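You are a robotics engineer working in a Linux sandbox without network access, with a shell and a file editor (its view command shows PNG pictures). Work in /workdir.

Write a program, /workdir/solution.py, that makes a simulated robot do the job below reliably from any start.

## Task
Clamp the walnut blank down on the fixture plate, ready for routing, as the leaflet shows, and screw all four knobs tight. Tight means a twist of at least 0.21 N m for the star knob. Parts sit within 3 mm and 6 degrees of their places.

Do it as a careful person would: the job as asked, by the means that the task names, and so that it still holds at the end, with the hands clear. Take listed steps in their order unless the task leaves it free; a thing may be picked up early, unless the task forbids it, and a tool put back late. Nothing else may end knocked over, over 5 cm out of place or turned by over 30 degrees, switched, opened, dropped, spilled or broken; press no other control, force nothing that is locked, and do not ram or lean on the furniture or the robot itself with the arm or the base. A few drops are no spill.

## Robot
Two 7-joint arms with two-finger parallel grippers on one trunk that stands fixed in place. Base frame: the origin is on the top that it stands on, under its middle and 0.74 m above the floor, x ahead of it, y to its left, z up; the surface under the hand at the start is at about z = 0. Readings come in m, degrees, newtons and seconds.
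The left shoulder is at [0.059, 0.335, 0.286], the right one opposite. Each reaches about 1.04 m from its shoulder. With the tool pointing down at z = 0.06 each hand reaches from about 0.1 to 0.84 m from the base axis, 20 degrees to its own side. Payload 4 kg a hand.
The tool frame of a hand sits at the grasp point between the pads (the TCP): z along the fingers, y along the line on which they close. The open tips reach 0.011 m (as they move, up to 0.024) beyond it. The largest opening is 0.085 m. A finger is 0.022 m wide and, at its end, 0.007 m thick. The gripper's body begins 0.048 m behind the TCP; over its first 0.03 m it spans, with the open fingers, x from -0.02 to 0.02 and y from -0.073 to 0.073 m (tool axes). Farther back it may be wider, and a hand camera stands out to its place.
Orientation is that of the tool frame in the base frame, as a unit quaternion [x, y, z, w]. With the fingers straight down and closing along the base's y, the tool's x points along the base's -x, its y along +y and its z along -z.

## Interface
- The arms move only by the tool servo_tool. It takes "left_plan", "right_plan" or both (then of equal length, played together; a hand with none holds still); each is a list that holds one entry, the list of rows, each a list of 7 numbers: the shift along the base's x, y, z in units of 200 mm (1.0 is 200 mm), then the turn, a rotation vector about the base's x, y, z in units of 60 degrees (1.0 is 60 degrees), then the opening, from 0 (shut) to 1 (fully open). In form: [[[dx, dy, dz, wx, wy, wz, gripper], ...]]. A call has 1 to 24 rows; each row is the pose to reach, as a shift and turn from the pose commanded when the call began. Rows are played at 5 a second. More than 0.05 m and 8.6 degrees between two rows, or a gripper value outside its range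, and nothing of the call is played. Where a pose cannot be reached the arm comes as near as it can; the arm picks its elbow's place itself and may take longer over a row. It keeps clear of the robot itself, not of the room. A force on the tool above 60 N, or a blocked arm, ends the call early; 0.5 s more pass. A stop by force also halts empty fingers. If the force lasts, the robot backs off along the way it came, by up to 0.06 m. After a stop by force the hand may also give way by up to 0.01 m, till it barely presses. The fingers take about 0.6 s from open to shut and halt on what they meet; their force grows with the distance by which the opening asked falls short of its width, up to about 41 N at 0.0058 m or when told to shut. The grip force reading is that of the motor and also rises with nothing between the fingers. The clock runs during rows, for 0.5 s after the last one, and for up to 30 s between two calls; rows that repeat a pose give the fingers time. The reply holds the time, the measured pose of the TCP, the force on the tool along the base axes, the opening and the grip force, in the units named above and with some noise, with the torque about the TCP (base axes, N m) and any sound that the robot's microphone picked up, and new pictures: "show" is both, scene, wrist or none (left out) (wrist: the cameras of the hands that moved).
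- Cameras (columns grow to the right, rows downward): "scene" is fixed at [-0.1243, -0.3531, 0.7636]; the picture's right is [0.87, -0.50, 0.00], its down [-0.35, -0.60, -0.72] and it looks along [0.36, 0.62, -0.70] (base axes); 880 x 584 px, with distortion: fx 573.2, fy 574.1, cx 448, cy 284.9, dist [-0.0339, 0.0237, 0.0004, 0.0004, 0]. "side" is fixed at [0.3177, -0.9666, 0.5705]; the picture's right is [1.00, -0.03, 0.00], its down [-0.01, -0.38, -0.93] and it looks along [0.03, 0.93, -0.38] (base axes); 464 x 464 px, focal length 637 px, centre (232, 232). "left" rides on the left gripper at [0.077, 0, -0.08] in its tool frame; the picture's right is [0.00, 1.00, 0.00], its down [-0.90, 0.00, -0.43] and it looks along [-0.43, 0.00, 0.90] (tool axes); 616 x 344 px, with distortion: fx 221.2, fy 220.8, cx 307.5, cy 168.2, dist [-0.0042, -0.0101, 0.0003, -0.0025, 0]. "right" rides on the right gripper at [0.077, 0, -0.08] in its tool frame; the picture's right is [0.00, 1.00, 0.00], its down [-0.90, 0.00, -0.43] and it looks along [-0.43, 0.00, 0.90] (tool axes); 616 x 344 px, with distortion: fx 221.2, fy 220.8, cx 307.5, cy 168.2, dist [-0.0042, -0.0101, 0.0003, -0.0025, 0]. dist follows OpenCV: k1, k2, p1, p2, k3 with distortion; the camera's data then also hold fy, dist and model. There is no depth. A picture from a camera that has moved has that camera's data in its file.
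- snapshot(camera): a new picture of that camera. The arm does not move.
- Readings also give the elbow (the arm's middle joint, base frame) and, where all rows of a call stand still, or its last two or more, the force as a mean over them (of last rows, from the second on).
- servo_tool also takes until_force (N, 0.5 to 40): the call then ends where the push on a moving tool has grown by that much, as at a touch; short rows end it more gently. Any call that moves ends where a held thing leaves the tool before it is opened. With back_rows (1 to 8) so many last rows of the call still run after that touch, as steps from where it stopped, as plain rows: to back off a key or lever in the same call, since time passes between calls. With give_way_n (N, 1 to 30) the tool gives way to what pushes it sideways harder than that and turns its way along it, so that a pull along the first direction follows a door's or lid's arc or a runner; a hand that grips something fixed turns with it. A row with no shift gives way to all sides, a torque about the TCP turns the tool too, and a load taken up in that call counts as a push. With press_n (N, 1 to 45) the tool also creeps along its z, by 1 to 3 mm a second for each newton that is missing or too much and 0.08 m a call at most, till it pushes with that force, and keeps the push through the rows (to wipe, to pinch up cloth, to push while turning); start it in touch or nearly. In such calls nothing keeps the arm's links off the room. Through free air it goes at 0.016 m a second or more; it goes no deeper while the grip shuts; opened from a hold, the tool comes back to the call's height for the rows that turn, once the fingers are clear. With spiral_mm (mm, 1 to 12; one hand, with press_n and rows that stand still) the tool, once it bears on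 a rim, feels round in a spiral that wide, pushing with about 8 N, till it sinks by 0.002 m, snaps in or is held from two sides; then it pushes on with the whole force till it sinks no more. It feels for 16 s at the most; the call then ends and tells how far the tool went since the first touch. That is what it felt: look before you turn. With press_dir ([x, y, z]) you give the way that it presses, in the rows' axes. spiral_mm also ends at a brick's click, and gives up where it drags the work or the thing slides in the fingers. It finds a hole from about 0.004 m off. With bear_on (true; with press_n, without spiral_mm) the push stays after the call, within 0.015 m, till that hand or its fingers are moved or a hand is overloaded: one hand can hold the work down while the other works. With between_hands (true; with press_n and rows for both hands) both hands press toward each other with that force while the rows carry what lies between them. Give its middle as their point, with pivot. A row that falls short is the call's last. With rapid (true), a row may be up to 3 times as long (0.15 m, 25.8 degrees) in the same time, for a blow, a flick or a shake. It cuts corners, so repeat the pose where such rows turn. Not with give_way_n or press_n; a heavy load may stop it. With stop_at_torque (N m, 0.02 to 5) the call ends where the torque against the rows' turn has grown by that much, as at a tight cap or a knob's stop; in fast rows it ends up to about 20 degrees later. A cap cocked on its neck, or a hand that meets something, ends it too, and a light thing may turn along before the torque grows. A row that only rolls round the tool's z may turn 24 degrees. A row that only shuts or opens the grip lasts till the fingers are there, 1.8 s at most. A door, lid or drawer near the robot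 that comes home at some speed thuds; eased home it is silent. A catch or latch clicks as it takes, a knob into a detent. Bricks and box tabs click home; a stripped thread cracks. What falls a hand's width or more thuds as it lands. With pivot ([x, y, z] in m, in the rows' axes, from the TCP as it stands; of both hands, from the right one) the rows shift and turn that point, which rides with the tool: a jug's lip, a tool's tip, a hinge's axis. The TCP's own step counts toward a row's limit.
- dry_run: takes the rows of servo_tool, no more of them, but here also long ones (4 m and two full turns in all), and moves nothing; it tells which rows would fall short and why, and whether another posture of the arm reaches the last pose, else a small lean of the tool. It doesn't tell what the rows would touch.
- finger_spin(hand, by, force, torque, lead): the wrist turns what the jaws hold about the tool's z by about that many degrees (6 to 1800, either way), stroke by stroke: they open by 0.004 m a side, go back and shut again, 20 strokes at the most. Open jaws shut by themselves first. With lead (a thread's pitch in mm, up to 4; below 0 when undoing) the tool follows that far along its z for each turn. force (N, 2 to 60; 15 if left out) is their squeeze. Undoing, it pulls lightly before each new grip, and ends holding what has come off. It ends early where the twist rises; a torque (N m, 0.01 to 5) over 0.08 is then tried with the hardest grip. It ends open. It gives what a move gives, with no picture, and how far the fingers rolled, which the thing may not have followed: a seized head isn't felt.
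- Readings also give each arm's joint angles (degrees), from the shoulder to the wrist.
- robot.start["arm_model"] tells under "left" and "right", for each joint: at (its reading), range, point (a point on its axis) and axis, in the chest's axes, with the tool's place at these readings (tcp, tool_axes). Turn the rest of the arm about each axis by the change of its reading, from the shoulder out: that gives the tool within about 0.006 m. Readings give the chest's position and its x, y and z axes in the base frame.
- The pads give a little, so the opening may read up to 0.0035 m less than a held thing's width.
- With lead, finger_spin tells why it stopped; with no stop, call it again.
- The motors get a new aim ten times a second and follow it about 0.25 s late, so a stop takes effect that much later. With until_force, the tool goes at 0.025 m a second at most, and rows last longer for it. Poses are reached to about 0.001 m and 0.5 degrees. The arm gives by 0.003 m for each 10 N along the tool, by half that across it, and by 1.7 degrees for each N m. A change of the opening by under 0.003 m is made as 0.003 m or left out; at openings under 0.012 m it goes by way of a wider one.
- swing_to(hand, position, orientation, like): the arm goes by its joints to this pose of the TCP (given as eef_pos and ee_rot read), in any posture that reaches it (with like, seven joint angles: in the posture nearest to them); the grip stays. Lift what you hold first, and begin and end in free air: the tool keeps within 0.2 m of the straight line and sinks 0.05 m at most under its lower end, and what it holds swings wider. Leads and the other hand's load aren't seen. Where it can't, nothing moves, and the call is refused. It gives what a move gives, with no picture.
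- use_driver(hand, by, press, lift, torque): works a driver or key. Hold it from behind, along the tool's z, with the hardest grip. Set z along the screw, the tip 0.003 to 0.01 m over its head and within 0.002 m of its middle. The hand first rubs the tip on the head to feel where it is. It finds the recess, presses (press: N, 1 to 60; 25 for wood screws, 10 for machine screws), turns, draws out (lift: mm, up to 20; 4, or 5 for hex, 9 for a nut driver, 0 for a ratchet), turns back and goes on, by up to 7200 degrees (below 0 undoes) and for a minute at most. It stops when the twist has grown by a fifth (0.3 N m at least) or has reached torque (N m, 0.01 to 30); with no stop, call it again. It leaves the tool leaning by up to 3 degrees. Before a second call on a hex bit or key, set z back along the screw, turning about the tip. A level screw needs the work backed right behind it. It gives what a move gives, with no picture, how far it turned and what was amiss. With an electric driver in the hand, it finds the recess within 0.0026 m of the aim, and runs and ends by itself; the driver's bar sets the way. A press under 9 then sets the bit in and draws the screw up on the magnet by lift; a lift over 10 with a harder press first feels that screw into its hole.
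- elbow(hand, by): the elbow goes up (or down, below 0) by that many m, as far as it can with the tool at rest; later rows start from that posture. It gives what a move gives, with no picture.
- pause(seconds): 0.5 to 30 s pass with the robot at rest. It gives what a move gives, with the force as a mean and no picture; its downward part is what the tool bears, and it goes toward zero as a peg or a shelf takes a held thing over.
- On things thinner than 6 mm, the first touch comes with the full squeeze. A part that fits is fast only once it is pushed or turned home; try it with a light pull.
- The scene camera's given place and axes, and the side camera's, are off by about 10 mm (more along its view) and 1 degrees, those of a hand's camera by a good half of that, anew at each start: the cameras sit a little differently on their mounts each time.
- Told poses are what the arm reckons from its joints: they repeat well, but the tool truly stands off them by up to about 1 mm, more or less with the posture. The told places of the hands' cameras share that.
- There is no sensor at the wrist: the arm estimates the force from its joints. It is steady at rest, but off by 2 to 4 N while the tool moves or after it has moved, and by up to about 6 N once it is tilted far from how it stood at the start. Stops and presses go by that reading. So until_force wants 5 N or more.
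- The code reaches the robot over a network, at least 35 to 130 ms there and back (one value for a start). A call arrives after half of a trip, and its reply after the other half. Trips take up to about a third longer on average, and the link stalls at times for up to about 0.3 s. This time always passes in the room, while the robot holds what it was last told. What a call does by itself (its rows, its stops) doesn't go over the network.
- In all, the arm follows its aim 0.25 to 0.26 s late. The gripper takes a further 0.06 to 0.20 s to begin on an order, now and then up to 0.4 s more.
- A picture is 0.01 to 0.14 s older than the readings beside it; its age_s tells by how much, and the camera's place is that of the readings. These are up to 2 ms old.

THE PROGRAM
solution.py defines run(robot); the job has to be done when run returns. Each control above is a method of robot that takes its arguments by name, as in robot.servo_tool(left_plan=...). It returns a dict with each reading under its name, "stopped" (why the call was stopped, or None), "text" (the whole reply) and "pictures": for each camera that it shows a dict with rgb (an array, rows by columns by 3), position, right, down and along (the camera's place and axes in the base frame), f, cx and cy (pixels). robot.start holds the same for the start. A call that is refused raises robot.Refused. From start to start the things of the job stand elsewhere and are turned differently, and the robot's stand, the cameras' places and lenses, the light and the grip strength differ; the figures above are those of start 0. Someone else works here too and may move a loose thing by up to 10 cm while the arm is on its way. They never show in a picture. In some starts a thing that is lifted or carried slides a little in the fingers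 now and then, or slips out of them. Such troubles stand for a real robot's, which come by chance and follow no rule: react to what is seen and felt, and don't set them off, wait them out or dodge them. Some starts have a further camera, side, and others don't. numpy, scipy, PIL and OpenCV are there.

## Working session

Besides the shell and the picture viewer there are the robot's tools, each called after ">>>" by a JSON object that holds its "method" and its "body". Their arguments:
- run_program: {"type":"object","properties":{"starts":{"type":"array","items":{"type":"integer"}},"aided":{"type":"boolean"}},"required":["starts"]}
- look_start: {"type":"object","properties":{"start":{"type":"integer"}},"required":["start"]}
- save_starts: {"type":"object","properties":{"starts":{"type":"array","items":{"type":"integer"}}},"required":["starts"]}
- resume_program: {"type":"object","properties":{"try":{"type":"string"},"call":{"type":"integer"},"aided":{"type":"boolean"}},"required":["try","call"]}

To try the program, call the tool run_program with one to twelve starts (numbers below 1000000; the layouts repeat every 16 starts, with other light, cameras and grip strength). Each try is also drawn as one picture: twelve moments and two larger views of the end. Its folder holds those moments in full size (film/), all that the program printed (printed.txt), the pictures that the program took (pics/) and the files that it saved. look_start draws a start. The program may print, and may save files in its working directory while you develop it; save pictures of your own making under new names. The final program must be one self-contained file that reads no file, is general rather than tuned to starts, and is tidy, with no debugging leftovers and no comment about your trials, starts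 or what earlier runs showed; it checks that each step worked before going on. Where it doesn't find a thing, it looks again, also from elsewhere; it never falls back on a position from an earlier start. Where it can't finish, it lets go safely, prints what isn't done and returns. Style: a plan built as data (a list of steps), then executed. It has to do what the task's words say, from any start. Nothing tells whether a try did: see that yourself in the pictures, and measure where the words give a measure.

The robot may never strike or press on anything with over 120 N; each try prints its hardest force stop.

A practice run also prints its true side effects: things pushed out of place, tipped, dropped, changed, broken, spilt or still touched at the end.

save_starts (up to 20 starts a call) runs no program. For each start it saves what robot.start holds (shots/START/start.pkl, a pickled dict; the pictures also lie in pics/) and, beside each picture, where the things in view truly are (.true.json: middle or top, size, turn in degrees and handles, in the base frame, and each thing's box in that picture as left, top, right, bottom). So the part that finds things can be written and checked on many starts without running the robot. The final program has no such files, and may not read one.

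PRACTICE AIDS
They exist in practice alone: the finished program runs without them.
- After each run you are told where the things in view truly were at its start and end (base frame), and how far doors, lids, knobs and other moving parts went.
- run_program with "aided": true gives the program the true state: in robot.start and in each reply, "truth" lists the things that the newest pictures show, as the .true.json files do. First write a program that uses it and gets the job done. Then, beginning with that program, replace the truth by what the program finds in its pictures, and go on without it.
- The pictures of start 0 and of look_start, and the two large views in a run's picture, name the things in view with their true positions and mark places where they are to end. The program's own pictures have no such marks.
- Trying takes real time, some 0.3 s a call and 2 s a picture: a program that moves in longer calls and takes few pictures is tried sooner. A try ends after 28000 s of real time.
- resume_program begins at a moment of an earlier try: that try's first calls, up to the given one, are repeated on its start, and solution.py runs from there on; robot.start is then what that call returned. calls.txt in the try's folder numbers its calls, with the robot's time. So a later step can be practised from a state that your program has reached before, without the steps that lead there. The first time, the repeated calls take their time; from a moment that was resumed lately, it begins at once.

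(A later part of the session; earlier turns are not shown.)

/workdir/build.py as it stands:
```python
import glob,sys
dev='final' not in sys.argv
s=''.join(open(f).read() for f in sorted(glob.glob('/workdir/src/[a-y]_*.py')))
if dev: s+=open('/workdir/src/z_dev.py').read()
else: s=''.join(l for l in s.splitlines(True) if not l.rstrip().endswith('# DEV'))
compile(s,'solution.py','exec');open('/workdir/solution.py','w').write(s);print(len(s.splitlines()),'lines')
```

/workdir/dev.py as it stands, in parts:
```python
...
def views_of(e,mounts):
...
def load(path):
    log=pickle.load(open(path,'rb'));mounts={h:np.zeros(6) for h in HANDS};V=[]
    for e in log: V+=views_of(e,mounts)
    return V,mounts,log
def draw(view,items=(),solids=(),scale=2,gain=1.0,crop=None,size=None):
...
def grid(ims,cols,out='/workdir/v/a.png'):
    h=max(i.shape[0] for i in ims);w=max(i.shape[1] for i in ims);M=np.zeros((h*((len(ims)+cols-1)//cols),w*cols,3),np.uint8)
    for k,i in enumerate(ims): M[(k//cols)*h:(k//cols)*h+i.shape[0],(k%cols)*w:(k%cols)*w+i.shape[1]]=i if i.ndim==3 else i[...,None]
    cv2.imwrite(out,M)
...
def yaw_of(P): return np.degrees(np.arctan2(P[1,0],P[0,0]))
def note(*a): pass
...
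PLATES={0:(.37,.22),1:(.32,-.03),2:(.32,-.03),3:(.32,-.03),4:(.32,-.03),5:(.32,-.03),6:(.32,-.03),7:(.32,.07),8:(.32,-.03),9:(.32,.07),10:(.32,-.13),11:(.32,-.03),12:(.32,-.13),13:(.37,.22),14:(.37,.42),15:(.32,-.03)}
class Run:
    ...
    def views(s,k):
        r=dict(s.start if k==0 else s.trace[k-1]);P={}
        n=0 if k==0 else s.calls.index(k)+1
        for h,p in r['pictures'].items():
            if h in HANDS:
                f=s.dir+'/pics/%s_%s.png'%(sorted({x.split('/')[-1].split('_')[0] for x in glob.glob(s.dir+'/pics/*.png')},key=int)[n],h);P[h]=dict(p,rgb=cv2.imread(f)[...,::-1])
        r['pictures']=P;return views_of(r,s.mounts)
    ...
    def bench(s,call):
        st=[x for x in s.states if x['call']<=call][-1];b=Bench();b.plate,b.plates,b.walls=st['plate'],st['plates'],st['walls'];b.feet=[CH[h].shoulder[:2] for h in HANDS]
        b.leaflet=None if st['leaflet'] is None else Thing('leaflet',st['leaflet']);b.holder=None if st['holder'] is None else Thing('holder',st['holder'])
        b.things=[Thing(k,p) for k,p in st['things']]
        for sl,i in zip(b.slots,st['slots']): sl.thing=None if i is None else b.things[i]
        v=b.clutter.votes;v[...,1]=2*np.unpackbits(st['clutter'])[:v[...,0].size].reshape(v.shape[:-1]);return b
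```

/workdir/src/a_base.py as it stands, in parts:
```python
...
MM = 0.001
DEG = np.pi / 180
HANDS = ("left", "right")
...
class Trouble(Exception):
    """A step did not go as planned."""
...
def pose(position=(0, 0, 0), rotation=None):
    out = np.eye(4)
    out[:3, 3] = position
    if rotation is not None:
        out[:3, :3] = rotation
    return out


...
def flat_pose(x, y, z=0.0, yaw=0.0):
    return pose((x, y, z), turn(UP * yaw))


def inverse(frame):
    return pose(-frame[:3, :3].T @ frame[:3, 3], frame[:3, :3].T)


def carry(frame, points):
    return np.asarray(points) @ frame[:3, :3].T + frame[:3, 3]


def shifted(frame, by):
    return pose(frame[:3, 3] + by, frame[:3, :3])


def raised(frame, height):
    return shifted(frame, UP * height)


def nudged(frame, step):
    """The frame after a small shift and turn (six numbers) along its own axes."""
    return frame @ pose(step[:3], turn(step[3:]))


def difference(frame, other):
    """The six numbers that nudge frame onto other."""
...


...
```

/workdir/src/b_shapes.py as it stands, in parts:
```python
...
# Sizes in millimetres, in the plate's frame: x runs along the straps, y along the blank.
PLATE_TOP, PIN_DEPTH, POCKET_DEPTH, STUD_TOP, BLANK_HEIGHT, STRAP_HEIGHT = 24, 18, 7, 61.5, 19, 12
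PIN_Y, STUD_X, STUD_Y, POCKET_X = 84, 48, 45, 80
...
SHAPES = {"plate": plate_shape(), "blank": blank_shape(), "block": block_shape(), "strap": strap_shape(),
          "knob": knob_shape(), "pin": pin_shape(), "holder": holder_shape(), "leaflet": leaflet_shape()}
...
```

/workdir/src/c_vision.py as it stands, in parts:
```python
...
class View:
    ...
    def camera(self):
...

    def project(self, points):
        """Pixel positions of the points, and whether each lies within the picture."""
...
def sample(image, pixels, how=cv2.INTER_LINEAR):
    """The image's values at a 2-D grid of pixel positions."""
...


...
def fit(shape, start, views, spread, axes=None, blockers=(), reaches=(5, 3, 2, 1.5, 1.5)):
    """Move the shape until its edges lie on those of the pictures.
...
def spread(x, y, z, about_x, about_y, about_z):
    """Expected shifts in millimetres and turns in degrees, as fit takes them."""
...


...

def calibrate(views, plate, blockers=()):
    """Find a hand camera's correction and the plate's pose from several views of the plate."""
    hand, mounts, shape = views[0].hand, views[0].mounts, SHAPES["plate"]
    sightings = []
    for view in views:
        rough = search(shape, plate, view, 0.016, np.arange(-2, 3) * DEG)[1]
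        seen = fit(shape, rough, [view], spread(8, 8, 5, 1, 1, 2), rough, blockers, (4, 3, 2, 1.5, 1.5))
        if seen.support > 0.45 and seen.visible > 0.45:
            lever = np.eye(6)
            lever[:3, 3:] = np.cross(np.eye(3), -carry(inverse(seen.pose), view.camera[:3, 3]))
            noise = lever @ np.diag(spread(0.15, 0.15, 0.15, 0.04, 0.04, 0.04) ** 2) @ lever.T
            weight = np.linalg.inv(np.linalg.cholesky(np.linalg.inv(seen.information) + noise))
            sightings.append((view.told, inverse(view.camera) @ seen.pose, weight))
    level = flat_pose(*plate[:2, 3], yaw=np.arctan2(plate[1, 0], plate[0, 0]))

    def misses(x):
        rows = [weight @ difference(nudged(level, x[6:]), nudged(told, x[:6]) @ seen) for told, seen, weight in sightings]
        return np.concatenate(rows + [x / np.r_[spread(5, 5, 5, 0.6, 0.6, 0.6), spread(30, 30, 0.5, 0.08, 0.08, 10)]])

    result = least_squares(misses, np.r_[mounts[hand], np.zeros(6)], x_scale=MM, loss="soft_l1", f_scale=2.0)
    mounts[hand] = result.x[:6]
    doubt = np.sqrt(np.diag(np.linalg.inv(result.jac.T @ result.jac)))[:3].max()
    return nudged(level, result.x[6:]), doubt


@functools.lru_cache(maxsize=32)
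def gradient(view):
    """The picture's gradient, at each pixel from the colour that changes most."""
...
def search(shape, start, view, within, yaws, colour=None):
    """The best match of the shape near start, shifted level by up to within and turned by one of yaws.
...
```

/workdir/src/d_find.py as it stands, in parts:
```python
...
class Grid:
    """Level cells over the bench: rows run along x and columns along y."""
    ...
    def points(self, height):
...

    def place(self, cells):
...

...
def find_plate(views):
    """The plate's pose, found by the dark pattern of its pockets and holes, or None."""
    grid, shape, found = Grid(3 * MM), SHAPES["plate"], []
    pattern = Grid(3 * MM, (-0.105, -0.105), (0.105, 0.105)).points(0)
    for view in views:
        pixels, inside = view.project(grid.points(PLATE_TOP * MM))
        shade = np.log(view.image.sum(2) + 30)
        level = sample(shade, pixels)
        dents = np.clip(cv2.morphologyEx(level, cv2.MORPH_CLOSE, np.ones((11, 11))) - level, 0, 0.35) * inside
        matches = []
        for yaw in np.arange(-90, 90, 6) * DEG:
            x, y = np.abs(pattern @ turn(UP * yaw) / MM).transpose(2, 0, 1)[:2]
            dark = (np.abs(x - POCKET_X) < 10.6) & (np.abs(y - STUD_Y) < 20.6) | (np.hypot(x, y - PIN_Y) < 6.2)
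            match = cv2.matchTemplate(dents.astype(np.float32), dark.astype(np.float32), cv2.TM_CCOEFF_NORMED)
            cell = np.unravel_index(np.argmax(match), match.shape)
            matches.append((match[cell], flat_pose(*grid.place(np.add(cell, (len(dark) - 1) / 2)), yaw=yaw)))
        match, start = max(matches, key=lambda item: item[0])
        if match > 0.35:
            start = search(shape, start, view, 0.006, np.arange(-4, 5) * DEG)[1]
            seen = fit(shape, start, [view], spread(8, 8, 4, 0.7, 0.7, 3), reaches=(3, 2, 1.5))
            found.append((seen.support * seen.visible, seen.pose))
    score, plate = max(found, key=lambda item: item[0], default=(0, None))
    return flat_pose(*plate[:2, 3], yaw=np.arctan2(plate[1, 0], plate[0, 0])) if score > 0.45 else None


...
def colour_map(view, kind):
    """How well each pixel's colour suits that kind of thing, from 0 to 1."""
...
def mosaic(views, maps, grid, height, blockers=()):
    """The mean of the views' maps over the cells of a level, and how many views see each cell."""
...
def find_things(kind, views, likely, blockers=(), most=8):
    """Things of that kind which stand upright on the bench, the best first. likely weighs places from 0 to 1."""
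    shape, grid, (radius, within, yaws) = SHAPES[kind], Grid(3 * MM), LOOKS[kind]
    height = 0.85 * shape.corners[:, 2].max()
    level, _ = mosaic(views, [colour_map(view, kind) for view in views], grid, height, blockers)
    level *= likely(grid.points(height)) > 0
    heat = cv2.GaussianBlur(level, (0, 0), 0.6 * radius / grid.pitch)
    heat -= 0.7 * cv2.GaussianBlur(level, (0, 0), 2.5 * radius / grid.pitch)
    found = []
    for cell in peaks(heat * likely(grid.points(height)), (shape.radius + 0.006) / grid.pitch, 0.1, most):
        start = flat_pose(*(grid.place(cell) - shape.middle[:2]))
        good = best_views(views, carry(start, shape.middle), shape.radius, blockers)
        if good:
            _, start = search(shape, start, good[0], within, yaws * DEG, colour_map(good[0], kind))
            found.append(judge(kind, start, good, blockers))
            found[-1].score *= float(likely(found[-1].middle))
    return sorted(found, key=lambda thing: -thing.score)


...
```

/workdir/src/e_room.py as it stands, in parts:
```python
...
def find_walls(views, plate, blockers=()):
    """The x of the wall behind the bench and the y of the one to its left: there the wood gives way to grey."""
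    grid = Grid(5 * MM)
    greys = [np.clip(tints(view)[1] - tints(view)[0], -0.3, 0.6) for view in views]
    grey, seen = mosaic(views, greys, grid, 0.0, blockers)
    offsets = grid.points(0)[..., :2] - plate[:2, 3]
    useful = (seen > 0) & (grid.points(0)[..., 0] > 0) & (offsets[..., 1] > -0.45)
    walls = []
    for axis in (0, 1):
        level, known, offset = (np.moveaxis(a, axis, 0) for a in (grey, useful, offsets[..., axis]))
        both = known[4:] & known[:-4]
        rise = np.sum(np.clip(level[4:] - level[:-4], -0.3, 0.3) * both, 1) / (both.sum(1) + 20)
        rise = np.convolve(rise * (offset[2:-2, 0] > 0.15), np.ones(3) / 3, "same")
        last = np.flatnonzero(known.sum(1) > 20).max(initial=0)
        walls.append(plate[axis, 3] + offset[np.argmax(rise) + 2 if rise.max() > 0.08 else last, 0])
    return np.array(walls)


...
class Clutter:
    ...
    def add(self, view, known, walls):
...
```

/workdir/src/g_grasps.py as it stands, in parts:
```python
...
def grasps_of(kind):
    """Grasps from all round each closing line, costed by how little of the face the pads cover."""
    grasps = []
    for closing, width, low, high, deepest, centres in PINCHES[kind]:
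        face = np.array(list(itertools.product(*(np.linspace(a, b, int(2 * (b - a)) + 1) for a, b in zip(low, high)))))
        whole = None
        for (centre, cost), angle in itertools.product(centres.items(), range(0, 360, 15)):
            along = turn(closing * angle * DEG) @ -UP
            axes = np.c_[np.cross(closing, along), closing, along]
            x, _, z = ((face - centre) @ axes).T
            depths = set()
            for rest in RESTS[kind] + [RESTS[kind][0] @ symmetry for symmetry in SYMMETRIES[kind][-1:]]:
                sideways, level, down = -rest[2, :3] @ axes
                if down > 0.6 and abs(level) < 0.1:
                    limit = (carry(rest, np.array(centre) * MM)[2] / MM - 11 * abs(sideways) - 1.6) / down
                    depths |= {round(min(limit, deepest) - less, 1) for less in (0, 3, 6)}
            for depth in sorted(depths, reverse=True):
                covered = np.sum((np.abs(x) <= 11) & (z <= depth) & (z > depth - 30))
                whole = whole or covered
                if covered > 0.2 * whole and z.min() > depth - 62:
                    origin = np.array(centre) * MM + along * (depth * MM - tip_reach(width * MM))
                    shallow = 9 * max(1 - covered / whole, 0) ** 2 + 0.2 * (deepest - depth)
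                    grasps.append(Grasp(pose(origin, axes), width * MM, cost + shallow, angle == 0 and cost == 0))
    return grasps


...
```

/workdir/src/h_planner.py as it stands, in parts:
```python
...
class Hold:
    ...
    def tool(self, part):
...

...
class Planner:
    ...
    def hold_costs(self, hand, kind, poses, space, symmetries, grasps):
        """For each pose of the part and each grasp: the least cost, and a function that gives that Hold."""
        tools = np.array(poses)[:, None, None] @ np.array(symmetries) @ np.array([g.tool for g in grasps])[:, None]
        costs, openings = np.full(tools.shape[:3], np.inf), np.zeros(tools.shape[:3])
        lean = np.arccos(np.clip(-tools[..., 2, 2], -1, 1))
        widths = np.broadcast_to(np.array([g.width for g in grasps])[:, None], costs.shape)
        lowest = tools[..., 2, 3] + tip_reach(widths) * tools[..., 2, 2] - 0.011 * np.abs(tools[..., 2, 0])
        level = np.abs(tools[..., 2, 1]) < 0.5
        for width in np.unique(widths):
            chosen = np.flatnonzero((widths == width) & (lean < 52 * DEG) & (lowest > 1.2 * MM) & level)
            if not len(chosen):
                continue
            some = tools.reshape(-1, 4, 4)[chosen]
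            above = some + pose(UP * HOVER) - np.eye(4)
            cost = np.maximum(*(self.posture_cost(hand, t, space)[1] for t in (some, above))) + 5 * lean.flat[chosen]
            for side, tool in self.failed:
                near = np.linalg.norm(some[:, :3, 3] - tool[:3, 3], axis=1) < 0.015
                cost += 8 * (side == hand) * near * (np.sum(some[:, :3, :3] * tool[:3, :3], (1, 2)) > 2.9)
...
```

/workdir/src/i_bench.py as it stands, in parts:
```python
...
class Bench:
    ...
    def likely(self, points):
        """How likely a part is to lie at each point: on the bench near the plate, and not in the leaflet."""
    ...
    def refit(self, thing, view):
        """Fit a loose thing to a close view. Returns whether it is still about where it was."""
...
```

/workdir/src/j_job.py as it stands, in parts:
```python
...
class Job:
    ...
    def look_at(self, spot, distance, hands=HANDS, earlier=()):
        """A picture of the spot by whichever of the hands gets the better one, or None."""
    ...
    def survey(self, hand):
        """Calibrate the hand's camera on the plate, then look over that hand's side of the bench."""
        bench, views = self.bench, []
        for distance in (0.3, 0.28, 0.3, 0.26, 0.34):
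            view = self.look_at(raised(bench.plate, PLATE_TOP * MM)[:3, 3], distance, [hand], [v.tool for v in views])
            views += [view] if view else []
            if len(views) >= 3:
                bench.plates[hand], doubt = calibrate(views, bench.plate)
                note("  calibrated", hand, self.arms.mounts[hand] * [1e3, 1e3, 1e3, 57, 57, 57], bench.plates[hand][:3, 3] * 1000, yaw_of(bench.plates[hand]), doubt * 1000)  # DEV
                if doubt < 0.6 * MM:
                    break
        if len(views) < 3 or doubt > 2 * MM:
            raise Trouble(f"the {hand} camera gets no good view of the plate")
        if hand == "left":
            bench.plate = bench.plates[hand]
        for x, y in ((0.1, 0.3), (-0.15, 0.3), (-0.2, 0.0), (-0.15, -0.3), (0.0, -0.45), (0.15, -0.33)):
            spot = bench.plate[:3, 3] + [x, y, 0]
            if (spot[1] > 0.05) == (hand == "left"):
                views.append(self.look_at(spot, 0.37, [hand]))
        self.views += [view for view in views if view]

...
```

```bash
cd /workdir && python3 - <<'E'
p='src/c_vision.py';s=open(p).read()
a=s.index('def calibrate(');b=s.index('@functools.lru_cache(maxsize=32)\ndef gradient')
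s=s[:a]+s[b:]+'''

def sight_plate(view, start, within, yaws):
    """The plate as one view shows it, allowing for a camera that is nearer or farther than told."""
    shape, sight = SHAPES["plate"], start[:3, 3] - view.camera[:3, 3]
    matches = [search(shape, shifted(start, sight * k), view, within, yaws) for k in np.arange(-4, 5) * 0.022]
    fits = [fit(shape, rough, [view], spread(8, 8, 6, 1, 1, 2), rough, (), (4, 3, 2, 1.5, 1.5))
            for _, rough in sorted(matches, key=lambda match: -match[0])[:3]]
    return max(fits, key=lambda seen: seen.support)


def level(frame):
    return flat_pose(*frame[:2, 3], yaw=np.arctan2(frame[1, 0], frame[0, 0]))


def calibrate(sightings, plate):
    """A hand camera's correction, the plate's pose and the doubt left, from (told camera, plate fit) pairs."""
    terms = []
    for told, seen in sightings:
        lever = np.eye(6)
        lever[:3, 3:] = np.cross(np.eye(3), -carry(inverse(seen.pose), told[:3, 3]))
        noise = lever @ np.diag(spread(0.15, 0.15, 0.15, 0.04, 0.04, 0.04) ** 2) @ lever.T
        weight = np.linalg.inv(np.linalg.cholesky(np.linalg.inv(seen.information) + noise))
        terms.append((told, inverse(told) @ seen.pose, weight))
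    prior = np.r_[spread(7, 7, 12, 0.8, 0.8, 0.8), spread(30, 30, 0.3, 0.08, 0.08, 10)]

    def misses(x):
        rows = [weight @ difference(nudged(level(plate), x[6:]), nudged(told, x[:6]) @ seen) for told, seen, weight in terms]
        return np.concatenate(rows + [x / prior])

    result = least_squares(misses, np.zeros(12), x_scale=MM, loss="soft_l1", f_scale=2.0)
    doubt = np.sqrt(np.diag(np.linalg.inv(result.jac.T @ result.jac)))[:3].max()
    return result.x[:6], nudged(level(plate), result.x[6:]), doubt
'''
open(p,'w').write(s)
p='src/d_find.py';s=open(p).read()
s=s.replace('''            start = search(shape, start, view, 0.006, np.arange(-4, 5) * DEG)[1]
            seen = fit(shape, start, [view], spread(8, 8, 4, 0.7, 0.7, 3), reaches=(3, 2, 1.5))
            found.append((seen.support * seen.visible, seen.pose))
''','''            seen = sight_plate(view, start, 0.006, np.arange(-4, 5, 2) * DEG)
            sight = seen.pose[:3, 3] - view.camera[:3, 3]
            found.append((seen.support * seen.visible, shifted(seen.pose, -sight * seen.pose[2, 3] / sight[2])))
''').replace('''    return flat_pose(*plate[:2, 3], yaw=np.arctan2(plate[1, 0], plate[0, 0])) if score > 0.45 else None''','''    return level(plate) if score > 0.55 else None''')
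s=s.replace('''grid, shape, found = Grid(3 * MM), SHAPES["plate"], []''','''grid, found = Grid(3 * MM), []''')
s=s.replace('''        level = sample(shade, pixels)
        dents = np.clip(cv2.morphologyEx(level, cv2.MORPH_CLOSE, np.ones((11, 11))) - level, 0, 0.35) * inside
''','''        dents = np.clip(cv2.morphologyEx(sample(shade, pixels), cv2.MORPH_BLACKHAT, np.ones((11, 11))), 0, 0.35) * inside
''')
s=s.replace('''    level, _ = mosaic(views, [colour_map(view, kind) for view in views], grid, height, blockers)
    level *= likely(grid.points(height)) > 0
    heat = cv2.GaussianBlur(level, (0, 0), 0.6 * radius / grid.pitch)
    heat -= 0.7 * cv2.GaussianBlur(level, (0, 0), 2.5 * radius / grid.pitch)
''','''    colour, _ = mosaic(views, [colour_map(view, kind) for view in views], grid, height, blockers)
    colour *= likely(grid.points(height)) > 0
    heat = cv2.GaussianBlur(colour, (0, 0), 0.6 * radius / grid.pitch)
    heat -= 0.7 * cv2.GaussianBlur(colour, (0, 0), 2.5 * radius / grid.pitch)
''')
open(p,'w').write(s)
p='src/j_job.py';s=open(p).read()
a=s.index('        bench, views = self.bench, []\n        for distance');b=s.index('        if hand == "left":')
s=s[:a]+'''        bench, views, sightings, doubt = self.bench, [], [], np.inf
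        for distance in (0.3, 0.27, 0.3, 0.26, 0.34, 0.3):
            view = self.look_at(raised(bench.plate, PLATE_TOP * MM)[:3, 3], distance, [hand], [v.tool for v in views])
            if view is None:
                continue
            views.append(view)
            seen = sight_plate(view, bench.plate, 0.03, np.arange(-2, 3, 2) * DEG)
            note("  sighting", seen.support, seen.visible, seen.pose[:3, 3] * 1000)  # DEV
            if seen.support > 0.65 and seen.visible > 0.45:
                sightings.append((view.told, seen))
                mount, bench.plates[hand], doubt = calibrate(sightings, bench.plate)
                note("  calibrated", hand, mount * [1e3, 1e3, 1e3, 57, 57, 57], bench.plates[hand][:3, 3] * 1000, yaw_of(bench.plates[hand]), doubt * 1000)  # DEV
            if len(sightings) >= 4 and doubt < 0.6 * MM:
                break
        if doubt > 2 * MM:
            raise Trouble(f"the {hand} camera gets no good view of the plate")
        self.arms.mounts[hand] = mount
'''+s[b:]
open(p,'w').write(s)
p='src/e_room.py';s=open(p).read()
s=s.replace("level, known, offset =","shade, known, offset =").replace("level[4:] - level[:-4]","shade[4:] - shade[:-4]")
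open(p,'w').write(s)
p='src/g_grasps.py';s=open(p).read()
s=s.replace("sideways, level, down =","sideways, askew, down =").replace("abs(level) < 0.1","abs(askew) < 0.1")
open(p,'w').write(s)
p='src/h_planner.py';s=open(p).read()
s=s.replace("        level = np.abs(tools[..., 2, 1]) < 0.5\n","        askew = np.abs(tools[..., 2, 1])\n").replace("& level)","& (askew < 0.5))")
open(p,'w').write(s)
E
cat > t10.py <<'E'
from dev import *
ims=[]
for name,P,ks in (('009_start9',flat_pose(.32,.07),slice(-5,None)),('009_start9',flat_pose(.32,.07),slice(2,7)),('009_start1',flat_pose(.32,-.03),slice(0,4))):
  R=Run(name);S=[]
  for h in HANDS: R.mounts[h][:]=0
  for k in R.calls[ks]:
    v=R.view(k);t=time.time();seen=sight_plate(v,P,0.03,np.arange(-2,3,2)*DEG);t=time.time()-t;S.append((v.told,seen));m,Q,d=calibrate(S,P)
    F=find_plate([v])
    print(name,k,'%.2f %.1fs'%(seen.support,t),m*[1e3,1e3,1e3,57,57,57],Q[:3,3]*1000,round(d*1000,2),None if F is None else F[:2,3]*1000)
  R.mounts[v.hand]=m;ims.append(draw(v,[('plate',Q)],v.fingers,scale=1.5))
grid(ims[:2],2)
E
python3 t10.py
```

```text
009_start9 18 0.96 0.5s [ 0.02 -1.29 15.45  0.15  0.12  0.03] [317.47  66.83   0.01] 6.82 None
009_start9 19 0.97 0.5s [ 1.14 -5.07 14.74  0.04  0.23  0.04] [320.59  68.7    0.01] 0.78 None
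009_start9 20 0.96 0.5s [ 1.05 -4.7  14.9   0.08  0.23  0.14] [320.42  68.65   0.01] 0.69 None
009_start9 22 0.97 0.6s [ 0.73 -4.77 14.9   0.07  0.26  0.08] [320.48  68.83   0.01] 0.58 None
009_start9 23 0.96 0.4s [ 0.67 -4.83 14.86  0.06  0.28  0.  ] [320.48  68.88   0.02] 0.5 None
009_start9 6 0.97 0.5s [ 0.05  0.05  1.76 -0.25 -0.01 -0.  ] [323.12  68.3    0.  ] 6.82 None
009_start9 7 0.96 0.5s [ 2.57  1.62  2.26 -0.18  0.01 -0.33] [320.56  67.59   0.  ] 0.96 None
009_start9 9 0.95 0.5s [ 2.49  1.89  2.44 -0.16  0.05 -0.36] [320.34  67.43  -0.05] 0.8 None
009_start9 10 0.91 0.6s [ 2.45  1.75  2.48 -0.17  0.04 -0.23] [320.37  67.39  -0.05] 0.74 None
009_start9 11 0.89 0.4s [ 2.43  1.46  2.77 -0.2   0.08 -0.34] [320.46  67.5   -0.27] 0.37 None
009_start1 2 0.93 0.2s [ 0.14 -0.58 13.11  0.07  0.28  0.03] [322.42 -27.53   0.01] 6.82 None
009_start1 4 0.95 0.2s [ 0.16 -0.7  15.96  0.22  0.19 -1.29] [315.88 -26.94   0.01] 6.82 None
009_start1 5 0.95 0.3s [-0.73 -0.2  14.42  0.23  0.38 -1.31] [315.31 -33.72   0.01] 6.83 None
009_start1 6 0.95 0.2s [-3.4  -0.55 14.88  0.3   0.23 -1.23] [316.58 -30.17   0.01] 7.09 None
```

```bash
cd /workdir && sed -n '/^def find_plate/,/^@/p' src/d_find.py && python3 - <<'E'
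from dev import *
R=Run('009_start1')
for h in HANDS: R.mounts[h][:]=0
ims=[]
for k in R.calls[:3]:
    view=R.view(k);g=Grid(3*MM);pattern = Grid(3 * MM, (-0.105, -0.105), (0.105, 0.105)).points(0)
    pixels, inside = view.project(g.points(PLATE_TOP * MM));shade = np.log(view.image.sum(2) + 30)
    dents = np.clip(cv2.morphologyEx(sample(shade, pixels), cv2.MORPH_BLACKHAT, np.ones((11, 11))), 0, 0.35) * inside
    x, y = np.abs(pattern / MM).transpose(2, 0, 1)[:2]
    dark = (np.abs(x - POCKET_X) < 10.6) & (np.abs(y - STUD_Y) < 20.6) | (np.hypot(x, y - PIN_Y) < 6.2)
    match = cv2.matchTemplate(dents.astype(np.float32), dark.astype(np.float32), cv2.TM_CCOEFF_NORMED)
    c=np.unravel_index(np.argmax(match), match.shape);print(match.max(),g.place(np.add(c,34.5)))
    ims.append((dents/0.35*255).astype(np.uint8)[:,100:500])
grid(ims,3)
E
```

```text
def find_plate(views):
    """The plate's pose, found by the dark pattern of its pockets and holes, or None."""
    grid, found = Grid(3 * MM), []
    pattern = Grid(3 * MM, (-0.105, -0.105), (0.105, 0.105)).points(0)
    for view in views:
        pixels, inside = view.project(grid.points(PLATE_TOP * MM))
        shade = np.log(view.image.sum(2) + 30)
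        dents = np.clip(cv2.morphologyEx(sample(shade, pixels), cv2.MORPH_BLACKHAT, np.ones((11, 11))), 0, 0.35) * inside
        matches = []
        for yaw in np.arange(-90, 90, 6) * DEG:
            x, y = np.abs(pattern @ turn(UP * yaw) / MM).transpose(2, 0, 1)[:2]
            dark = (np.abs(x - POCKET_X) < 10.6) & (np.abs(y - STUD_Y) < 20.6) | (np.hypot(x, y - PIN_Y) < 6.2)
            match = cv2.matchTemplate(dents.astype(np.float32), dark.astype(np.float32), cv2.TM_CCOEFF_NORMED)
            cell = np.unravel_index(np.argmax(match), match.shape)
            matches.append((match[cell], flat_pose(*grid.place(np.add(cell, (len(dark) - 1) / 2)), yaw=yaw)))
        match, start = max(matches, key=lambda item: item[0])
        if match > 0.35:
            seen = sight_plate(view, start, 0.006, np.arange(-4, 5, 2) * DEG)
            sight = seen.pose[:3, 3] - view.camera[:3, 3]
            found.append((seen.support * seen.visible, shifted(seen.pose, -sight * seen.pose[2, 3] / sight[2])))
    score, plate = max(found, key=lambda item: item[0], default=(0, None))
    return level(plate) if score > 0.55 else None


@functools.lru_cache(maxsize=32)
0.8697908 [0.28 0.45]
0.713533 [ 0.72 -0.09]
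0.9303924 [ 0.75 -0.38]
```

View /workdir/v/a.png

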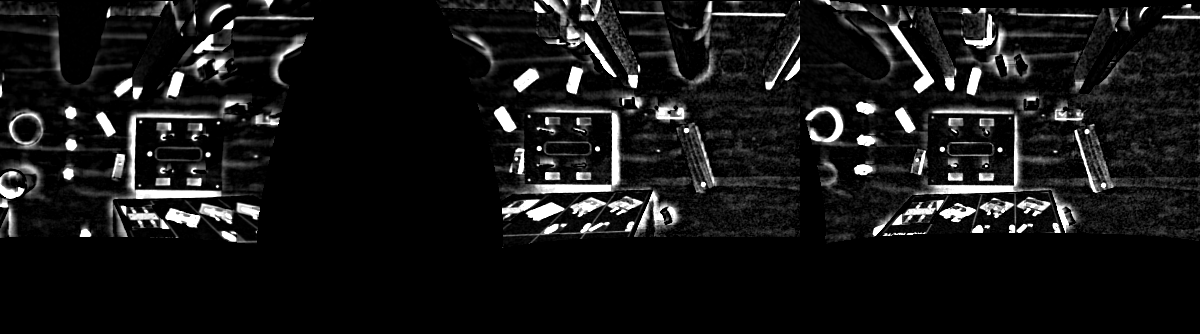

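```bash
cd /workdir && python3 - <<'E'
p='src/d_find.py';s=open(p).read()
s=s.replace('''0, 0.35) * inside
        matches = []''','''0, 0.35) * inside
        dents += 0.03 * (np.indices(grid.shape).sum(0) % 2)  # a faint chequer keeps blank areas from matching
        matches = []''')
open(p,'w').write(s)
E
python3 t10.py | awk '{print $1,$2,$3,$(NF-2),$(NF-1),$NF}'; python3 - <<'E'
from dev import *
out=[]
for s in list(range(16))+list(range(32,52)):
    st=pickle.load(open(f'shots/{s}/start.pkl','rb'));m={h:np.zeros(6) for h in HANDS}
    P=find_plate(views_of(st,m));out.append('%d:%s'%(s,None if P is None else np.round((P[:2,3]-PLATES[s%16])*1000)))
print(*out)
E
python3 build.py
```

```text
009_start9 18 0.96 6.82 [316.51 67.09]
009_start9 19 0.97 0.78 [318.64 72.79]
009_start9 20 0.96 0.69 [322.78 72.05]
009_start9 22 0.97 0.58 [322.46 65.66]
009_start9 23 0.96 0.5 [324.61 68.69]
009_start9 6 0.97 6.82 [324.35 67.13]
009_start9 7 0.96 0.96 [320.96 71.45]
009_start9 9 0.95 0.8 [319.66 63.21]
009_start9 10 0.91 0.74 [316.87 65.72]
009_start9 11 0.89 0.37 [322.75 63.59]
009_start1 2 0.93 6.82 [322.75 -14.16]
009_start1 4 0.95 6.82 [305.77 -44.49]
009_start1 5 0.95 6.83 [308.45 -36.46]
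009_start1 6 0.95 7.09 [307.84 -49.72]
0:[ 3. -7.] 1:None 2:[2. 1.] 3:[1. 2.] 4:[0. 3.] 5:[-5.  6.] 6:[-3.  1.] 7:[0. 4.] 8:[-1. -7.] 9:[-0. -2.] 10:None 11:[-10.  -0.] 12:[-6. -2.] 13:[ 4. -8.] 14:[-10.  12.] 15:None 32:[-8. -1.] 33:None 34:[ 9. -2.] 35:None 36:[4. 3.] 37:None 38:None 39:[ 4. -4.] 40:[ 7. -4.] 41:[0. 4.] 42:[-8. -1.] 43:[-0. -1.] 44:None 45:[2. 3.] 46:[ 3. 12.] 47:None 48:[ 9. -1.] 49:None 50:[-5. -7.] 51:[3. 0.]
1692 lines
```

>>> {"method": "run_program", "body": {"starts": [1,9]}}

```text
start 1: the program ran to its end; ended at 128 s after 33 calls; force stops 0; side effects: fx pin1 is still touched; picture: runs/010_start1/film.png
truly, at the start (base frame, m): locating pin middle [0.21, 0.286, 0.029], turned -90.0 degrees; locating pin middle [0.21, 0.234, 0.029], turned -90.0 degrees; walnut blank middle [0.343, 0.337, 0.01], turned 18.0 degrees; heel block middle [0.072, 0.055, 0.017], turned -160.0 degrees; strap clamp middle [0.23, -0.238, 0.006], turned -58.0 degrees; heel block middle [0.07, 0.112, 0.017], turned 33.0 degrees; strap clamp middle [0.114, -0.176, 0.006], turned 39.0 degrees; heel block middle [0.515, 0.257, 0.017], turned -157.0 degrees; strap clamp middle [0.113, -0.03, 0.006], turned 74.0 degrees; heel block middle [0.185, 0.144, 0.017], turned -87.0 degrees; strap clamp middle [0.357, -0.196, 0.006], turned -102.0 degrees; star knob middle [0.382, -0.349, 0.014], turned -79.0 degrees; star knob middle [0.202, -0.344, 0.014], turned 43.0 degrees; star knob middle [0.296, -0.342, 0.014], turned 47.0 degrees; star knob middle [0.563, -0.296, 0.014], turned 77.0 degrees; fixture leaflet middle [0.548, 0.002, 0.133], turned -88.0 degrees
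truly, at the end (base frame, m): locating pin middle [0.21, 0.286, 0.029], turned -90.0 degrees; locating pin middle [0.32, 0.053, 0.035], turned -110.0 degrees; walnut blank middle [0.343, 0.337, 0.01], turned 18.0 degrees; heel block middle [0.072, 0.055, 0.017], turned -160.0 degrees; strap clamp middle [0.23, -0.238, 0.006], turned -58.0 degrees; heel block middle [0.07, 0.112, 0.017], turned 33.0 degrees; strap clamp middle [0.114, -0.176, 0.006], turned 39.0 degrees; strap clamp middle [0.113, -0.03, 0.006], turned 74.0 degrees; heel block middle [0.185, 0.144, 0.017], turned -87.0 degrees; strap clamp middle [0.357, -0.196, 0.006], turned -102.0 degrees; star knob middle [0.382, -0.349, 0.014], turned -79.0 degrees; star knob middle [0.202, -0.344, 0.014], turned 43.0 degrees; star knob middle [0.296, -0.342, 0.014], turned 47.0 degrees; star knob middle [0.563, -0.296, 0.014], turned 77.0 degrees; fixture leaflet middle [0.548, 0.002, 0.133], turned -88.0 degrees
Stopped: the pin does not go home. Not done: fit pin 1 of 2, fit pin 2 of 2, fit blank 1 of 1, fit block 1 of 4, fit block 2 of 4, fit block 3 of 4, fit block 4 of 4, fit strap 1 of 4, fit strap 2 of 4, fit strap 3 of 4, fit strap 4 of 4, fit knob 1 of 4, fit knob 2 of 4, fit knob 3 of 4, fit knob 4 of 4, take the hands away.
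real 122 cpu 25 sim 128

start 9: the program ran to its end; ended at 139 s after 34 calls; force stops 0; side effects: fx pin1 is still touched; picture: runs/010_start9/film.png
truly, at the start (base frame, m): locating pin middle [0.21, 0.386, 0.029], turned -90.0 degrees; locating pin middle [0.21, 0.334, 0.029], turned -90.0 degrees; walnut blank middle [0.08, 0.157, 0.01], turned 169.0 degrees; heel block middle [0.329, 0.401, 0.017], turned -11.0 degrees; strap clamp middle [0.139, -0.217, 0.006], turned -68.0 degrees; heel block middle [0.396, 0.285, 0.017], turned -171.0 degrees; strap clamp middle [0.483, -0.212, 0.006], turned 24.0 degrees; heel block middle [0.364, 0.236, 0.017], turned 18.0 degrees; strap clamp middle [0.363, -0.188, 0.006], turned -42.0 degrees; heel block middle [0.481, 0.44, 0.017], turned 97.0 degrees; strap clamp middle [0.315, -0.101, 0.006], turned 106.0 degrees; star knob middle [0.175, -0.001, 0.014], turned 99.0 degrees; star knob middle [0.516, -0.304, 0.014], turned 105.0 degrees; star knob middle [0.228, -0.151, 0.014], turned 163.0 degrees; star knob middle [0.139, -0.074, 0.014], turned -44.0 degrees; fixture leaflet middle [0.584, 0.07, 0.133], turned -90.0 degrees
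truly, at the end (base frame, m): locating pin middle [0.21, 0.386, 0.029], turned -90.0 degrees; locating pin middle [0.32, 0.155, 0.035], turned -77.0 degrees; walnut blank middle [0.08, 0.157, 0.01], turned 169.0 degrees; heel block middle [0.329, 0.401, 0.017], turned -11.0 degrees; strap clamp middle [0.139, -0.217, 0.006], turned -68.0 degrees; heel block middle [0.396, 0.285, 0.017], turned -171.0 degrees; strap clamp middle [0.483, -0.212, 0.006], turned 24.0 degrees; heel block middle [0.364, 0.236, 0.017], turned 18.0 degrees; strap clamp middle [0.363, -0.188, 0.006], turned -42.0 degrees; heel block middle [0.481, 0.44, 0.017], turned 97.0 degrees; strap clamp middle [0.315, -0.101, 0.006], turned 106.0 degrees; star knob middle [0.175, -0.001, 0.014], turned 99.0 degrees; star knob middle [0.516, -0.304, 0.014], turned 105.0 degrees; star knob middle [0.228, -0.151, 0.014], turned 163.0 degrees; star knob middle [0.139, -0.074, 0.014], turned -44.0 degrees; fixture leaflet middle [0.584, 0.07, 0.133], turned -90.0 degrees
Stopped: the pin does not go home. Not done: fit pin 1 of 2, fit pin 2 of 2, fit blank 1 of 1, fit block 1 of 4, fit block 2 of 4, fit block 3 of 4, fit block 4 of 4, fit strap 1 of 4, fit strap 2 of 4, fit strap 3 of 4, fit strap 4 of 4, fit knob 1 of 4, fit knob 2 of 4, fit knob 3 of 4, fit knob 4 of 4, take the hands away.
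real 130 cpu 24 sim 139
```

```bash
cd /workdir && grep -v -e vantage -e sighting runs/010_start1/notes.txt | cut -c1-420; tail -22 runs/010_start9/notes.txt | cut -c1-300
```

```text
#0 STEP find the fixture plate 0.0
#4 STEP survey the bench with the left hand 16.8
#6   calibrated left [ 1.   -1.5   9.77  0.29 -0.57 -0.14] [314.99 -22.26   0.01] -0.5 6.85
#7   calibrated left [-0.41 -8.85  7.99  0.33 -0.61 -0.14] [320.31 -28.21   0.01] -0.5 0.82
#8   calibrated left [-0.28 -8.66  8.01  0.35 -0.63 -0.18] [320.23 -28.18   0.01] -0.4 0.73
#10   calibrated left [-0.4  -8.43  8.13  0.37 -0.61 -0.24] [320.08 -28.17   0.01] -0.4 0.62
#11   calibrated left [-0.37 -8.47  8.11  0.36 -0.63 -0.16] [320.09 -28.18  -0.01] -0.4 0.53
#14 STEP survey the bench with the right hand 52.2
#16   calibrated right [ 0.12 -1.08 12.79  0.06  0.23  0.05] [317.08 -29.37   0.01] -0.8 6.82
#17   calibrated right [ 2.35 -2.78 12.35 -0.08  0.23 -0.02] [319.44 -29.62   0.01] -0.7 0.92
#18   calibrated right [ 2.31 -2.66 12.33 -0.04  0.27 -0.27] [319.52 -29.56   0.01] -0.5 0.81
#20   calibrated right [ 1.84 -2.71 12.26 -0.04  0.37 -0.43] [319.63 -29.54  -0.03] -0.3 0.55
#24 STEP find the parts 87.8
#24    seen strap [ 355.89 -194.95] 168.0 0.88
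#24    seen strap [ 112.35 -173.77] -50.5 0.58
#24    seen strap [111.24 -28.8 ] -16.2 0.57
#24    seen strap [ 229.18 -235.18] -149.0 0.53
#24    seen strap [ 344.05 -192.15] -13.1 0.52
#24    seen strap [ 121.87 -182.19] 129.8 0.41
#24    seen strap [ 221.4 -242.6] -149.0 0.4
#24    seen strap [123.86 -30.45] 164.3 0.35
#24    seen knob [ 201.54 -343.23] 13.3 0.77
#24    seen knob [ 381.31 -348.77] 10.8 0.75
#24    seen knob [ 295.97 -341.64] 17.1 0.74
#24    seen knob [ 560.62 -296.63] 45.8 0.66
#24    seen knob [683.7  265.82] 11.4 0.27
#24    seen knob [ 523.92 -540.27] -5.3 0.26
#24    seen knob [ 429.9  -510.69] 35.9 0.2
#24    seen knob [ 537.81 -553.59] 15.3 0.16
#24    seen knob [ 563.27 -565.15] 40.7 0.1
#24    seen knob [-85.18 -32.65] 24.3 0.0
#24    seen blank [343.14 341.01] 17.4 0.8
#24    seen blank [291.49 324.1 ] 17.7 0.42
#24    seen blank [ 304.18 -702.87] 71.8 0.11
#24    seen block [514.42 258.6 ] 22.7 0.78
#24    seen block [ 68.56 115.35] 32.5 0.57
#24    seen block [71.29 57.92] 21.9 0.57
#24    seen block [183.96 146.4 ] 92.8 0.5
#24    seen block [ 293.37 -613.95] 74.3 0.33
#24    seen block [ 347.09 -613.73] 96.9 0.32
#24    seen block [ 505.77 -550.9 ] 134.3 0.29
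#24    seen block [ 393.61 -614.33] 99.5 0.28
#24    seen block [ 511.48 -557.09] 131.1 0.27
#24    seen block [ 644.88 -529.19] -0.3 0.16
#24 STEP fit pin 1 of 2 87.8
#24  move pin right [208.81 238.1   28.57] -> [ 0. 84.  6.] cost 0.1 lean [0] 0.01 0.02
#25    holder 0.68 [-4.06 -1.5   0.09] pin 0.62 [ 0.48 -0.08 -0.12]
#27    at grasp [ 0.03 -0.01  0.16  0.22 -0.08  0.05]
#28    gap 12.0 12.0
#28    closed 0.62 0.28 [ 1.35  0.86  0.02  0.01 -0.02 -0.01]
#30    in hand 0.69 0.51 [-1.77 -0.31 -0.32 -0.27  0.28 -0.01]
#30    plate 0.75 0.68 [ 0.18  0.03 -0.04 -0.06 -0.01  0.11]
#31    above [-0.27  0.3   0.46 -0.03 -0.06  0.17]
#32       call servo_tool stopped in row 10 (right hand): the force on the tool changed by as much as was asked; the commanded pose now lies on the row's line, as far along as the tool got []
#32    down stopped in row 10 (right hand): the force on the tool changed by as much as was asked; the commanded pose now lies on the row's line, as far along as the tool got [ 0.08 -0.05 -3.84  0.16  0.39 -0.3 ] [2.6, 0.4, 1.6]
#33       call servo_tool stopped in row 4 (right hand): it sank and bears again, or is held from two sides; the commanded pose is now the measured one []
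#33    spiral stopped in row 4 (right hand): it sank and bears again, or is held from two sides; the commanded pose is now the measured one [-0.34  1.93 -3.64  1.32  0.87 -0.81] t: 128.1
left_eef_pos: [0.2407, 0.5445, 0.3309]
left_ee_rot: [0.906, 0.423, 0.0, 0.0]
left_ft_force: [-0.1, -2.4, -0.9]
left_mean force: [-0.06, -2.49, -0.9]
left_wrist_torque: [0.2, -0.17, -0.07]
left_finger_gap: 0.0852
left_finger_force: 0.1
left_joint angles: [-72.9, -3.3, -21.0, 105.1, -1.3, 78.
#33  TROUBLE the pin does not go home
#25    seen block [506.85 260.54] 165.5 0.0
#25 STEP fit pin 1 of 2 91.7
#25  move pin right [209.96 332.4   28.58] -> [ 0. 84.  6.] cost 0.1 lean [0] 0.01 0.02
#26    holder 0.91 [ 0.12 -0.92  0.3 ] pin 0.76 [ 0.46 -0.03 -0.11]
#28    at grasp [ 0.22  0.05  0.18 -0.08 -0.23 -0.11]
#29    gap 12.1 12.0
#29    closed 0.68 0.33 [ 0.66 -0.53 -0.    0.03 -0.02 -0.03]
#31    in hand 0.80 0.68 [-1.65  1.34  0.71  0.89  0.4  -0.01]
#31    plate 0.93 0.71 [ 0.25 -0.11  0.14  0.05 -0.02  0.02]
#32    above [ 0.31  0.13 -0.16 -0.19  0.09  0.  ]
#33       call servo_tool stopped in row 10 (right hand): the force on the tool changed by as much as was asked; the commanded pose now lies on the row's line, as far along as the tool got []
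#33    down stopped in row 10 (right hand): the force on the tool changed by as much as was asked; the commanded pose now lies on the row's line, as far along as the tool got [-0.06 -0.48 -4.16 -0.26  0.18  0.  ] [-1.2, -0.3, 1.5]
#34    spiral None [ 2.42 -1.82 -2.37 -0.7  -0.39  0.76] t: 138.6
left_eef_pos: [0.1553, 0.5931, 0.3302]
left_ee_rot: [0.817, 0.576, 0.001, -0.002]
left_ft_force: [1.3, -0.9, 2.0]
left_mean force: [1.28, -0.95, 1.99]
left_wrist_torque: [0.18, 0.19, 0.06]
left_finger_gap: 0.0851
left_finger_force: 0.1
left_joint angles: [-90.1, -3.6, -18.3, 105.5, -1.1, 77
#34  TROUBLE the pin does not go home
```

```bash
cd /workdir && sed -i 's/= 24, 18, 7, 61.5, 19, 12/= 24, 14, 7, 61.5, 19, 12/' src/b_shapes.py && python3 - <<'E'
from dev import *
ims=[]
for name,(a,b,c) in (('010_start1',(25,28,30)),('010_start9',(26,29,31))):
    R=Run(name);B=R.bench(a);pin=min([t for t in B.things if t.kind=='pin'],key=lambda t:t.pose[1,3])
    v=R.view(a);B.refit(pin,v);ims.append(draw(v,[('pin',pin.pose),('holder',B.holder.pose)],crop=(v.project(pin.middle)[0],75),size=450))
    v=R.view(b);grip=inverse(v.tool)@pin.pose;print(grip[:3,3]*1000);ims.append(draw(v,[('pin',pin.pose)],v.fingers[:1]+v.fingers[4:5],crop=(v.project(pin.middle)[0],75),size=450))
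    v=R.view(c);P=v.tool@grip;ims.append(draw(v,[('pin',P),('plate',B.plates['right'])],crop=(v.project(carry(P,[0,0,.025]))[0],75),size=450))
    ims.append(draw(v,[('plate',B.plates['right'])],scale=1)[:,80:540])
grid(ims,4)
E
```

```text
[-0.05  0.27 54.63]
[ 0.11  0.2  54.31]
```

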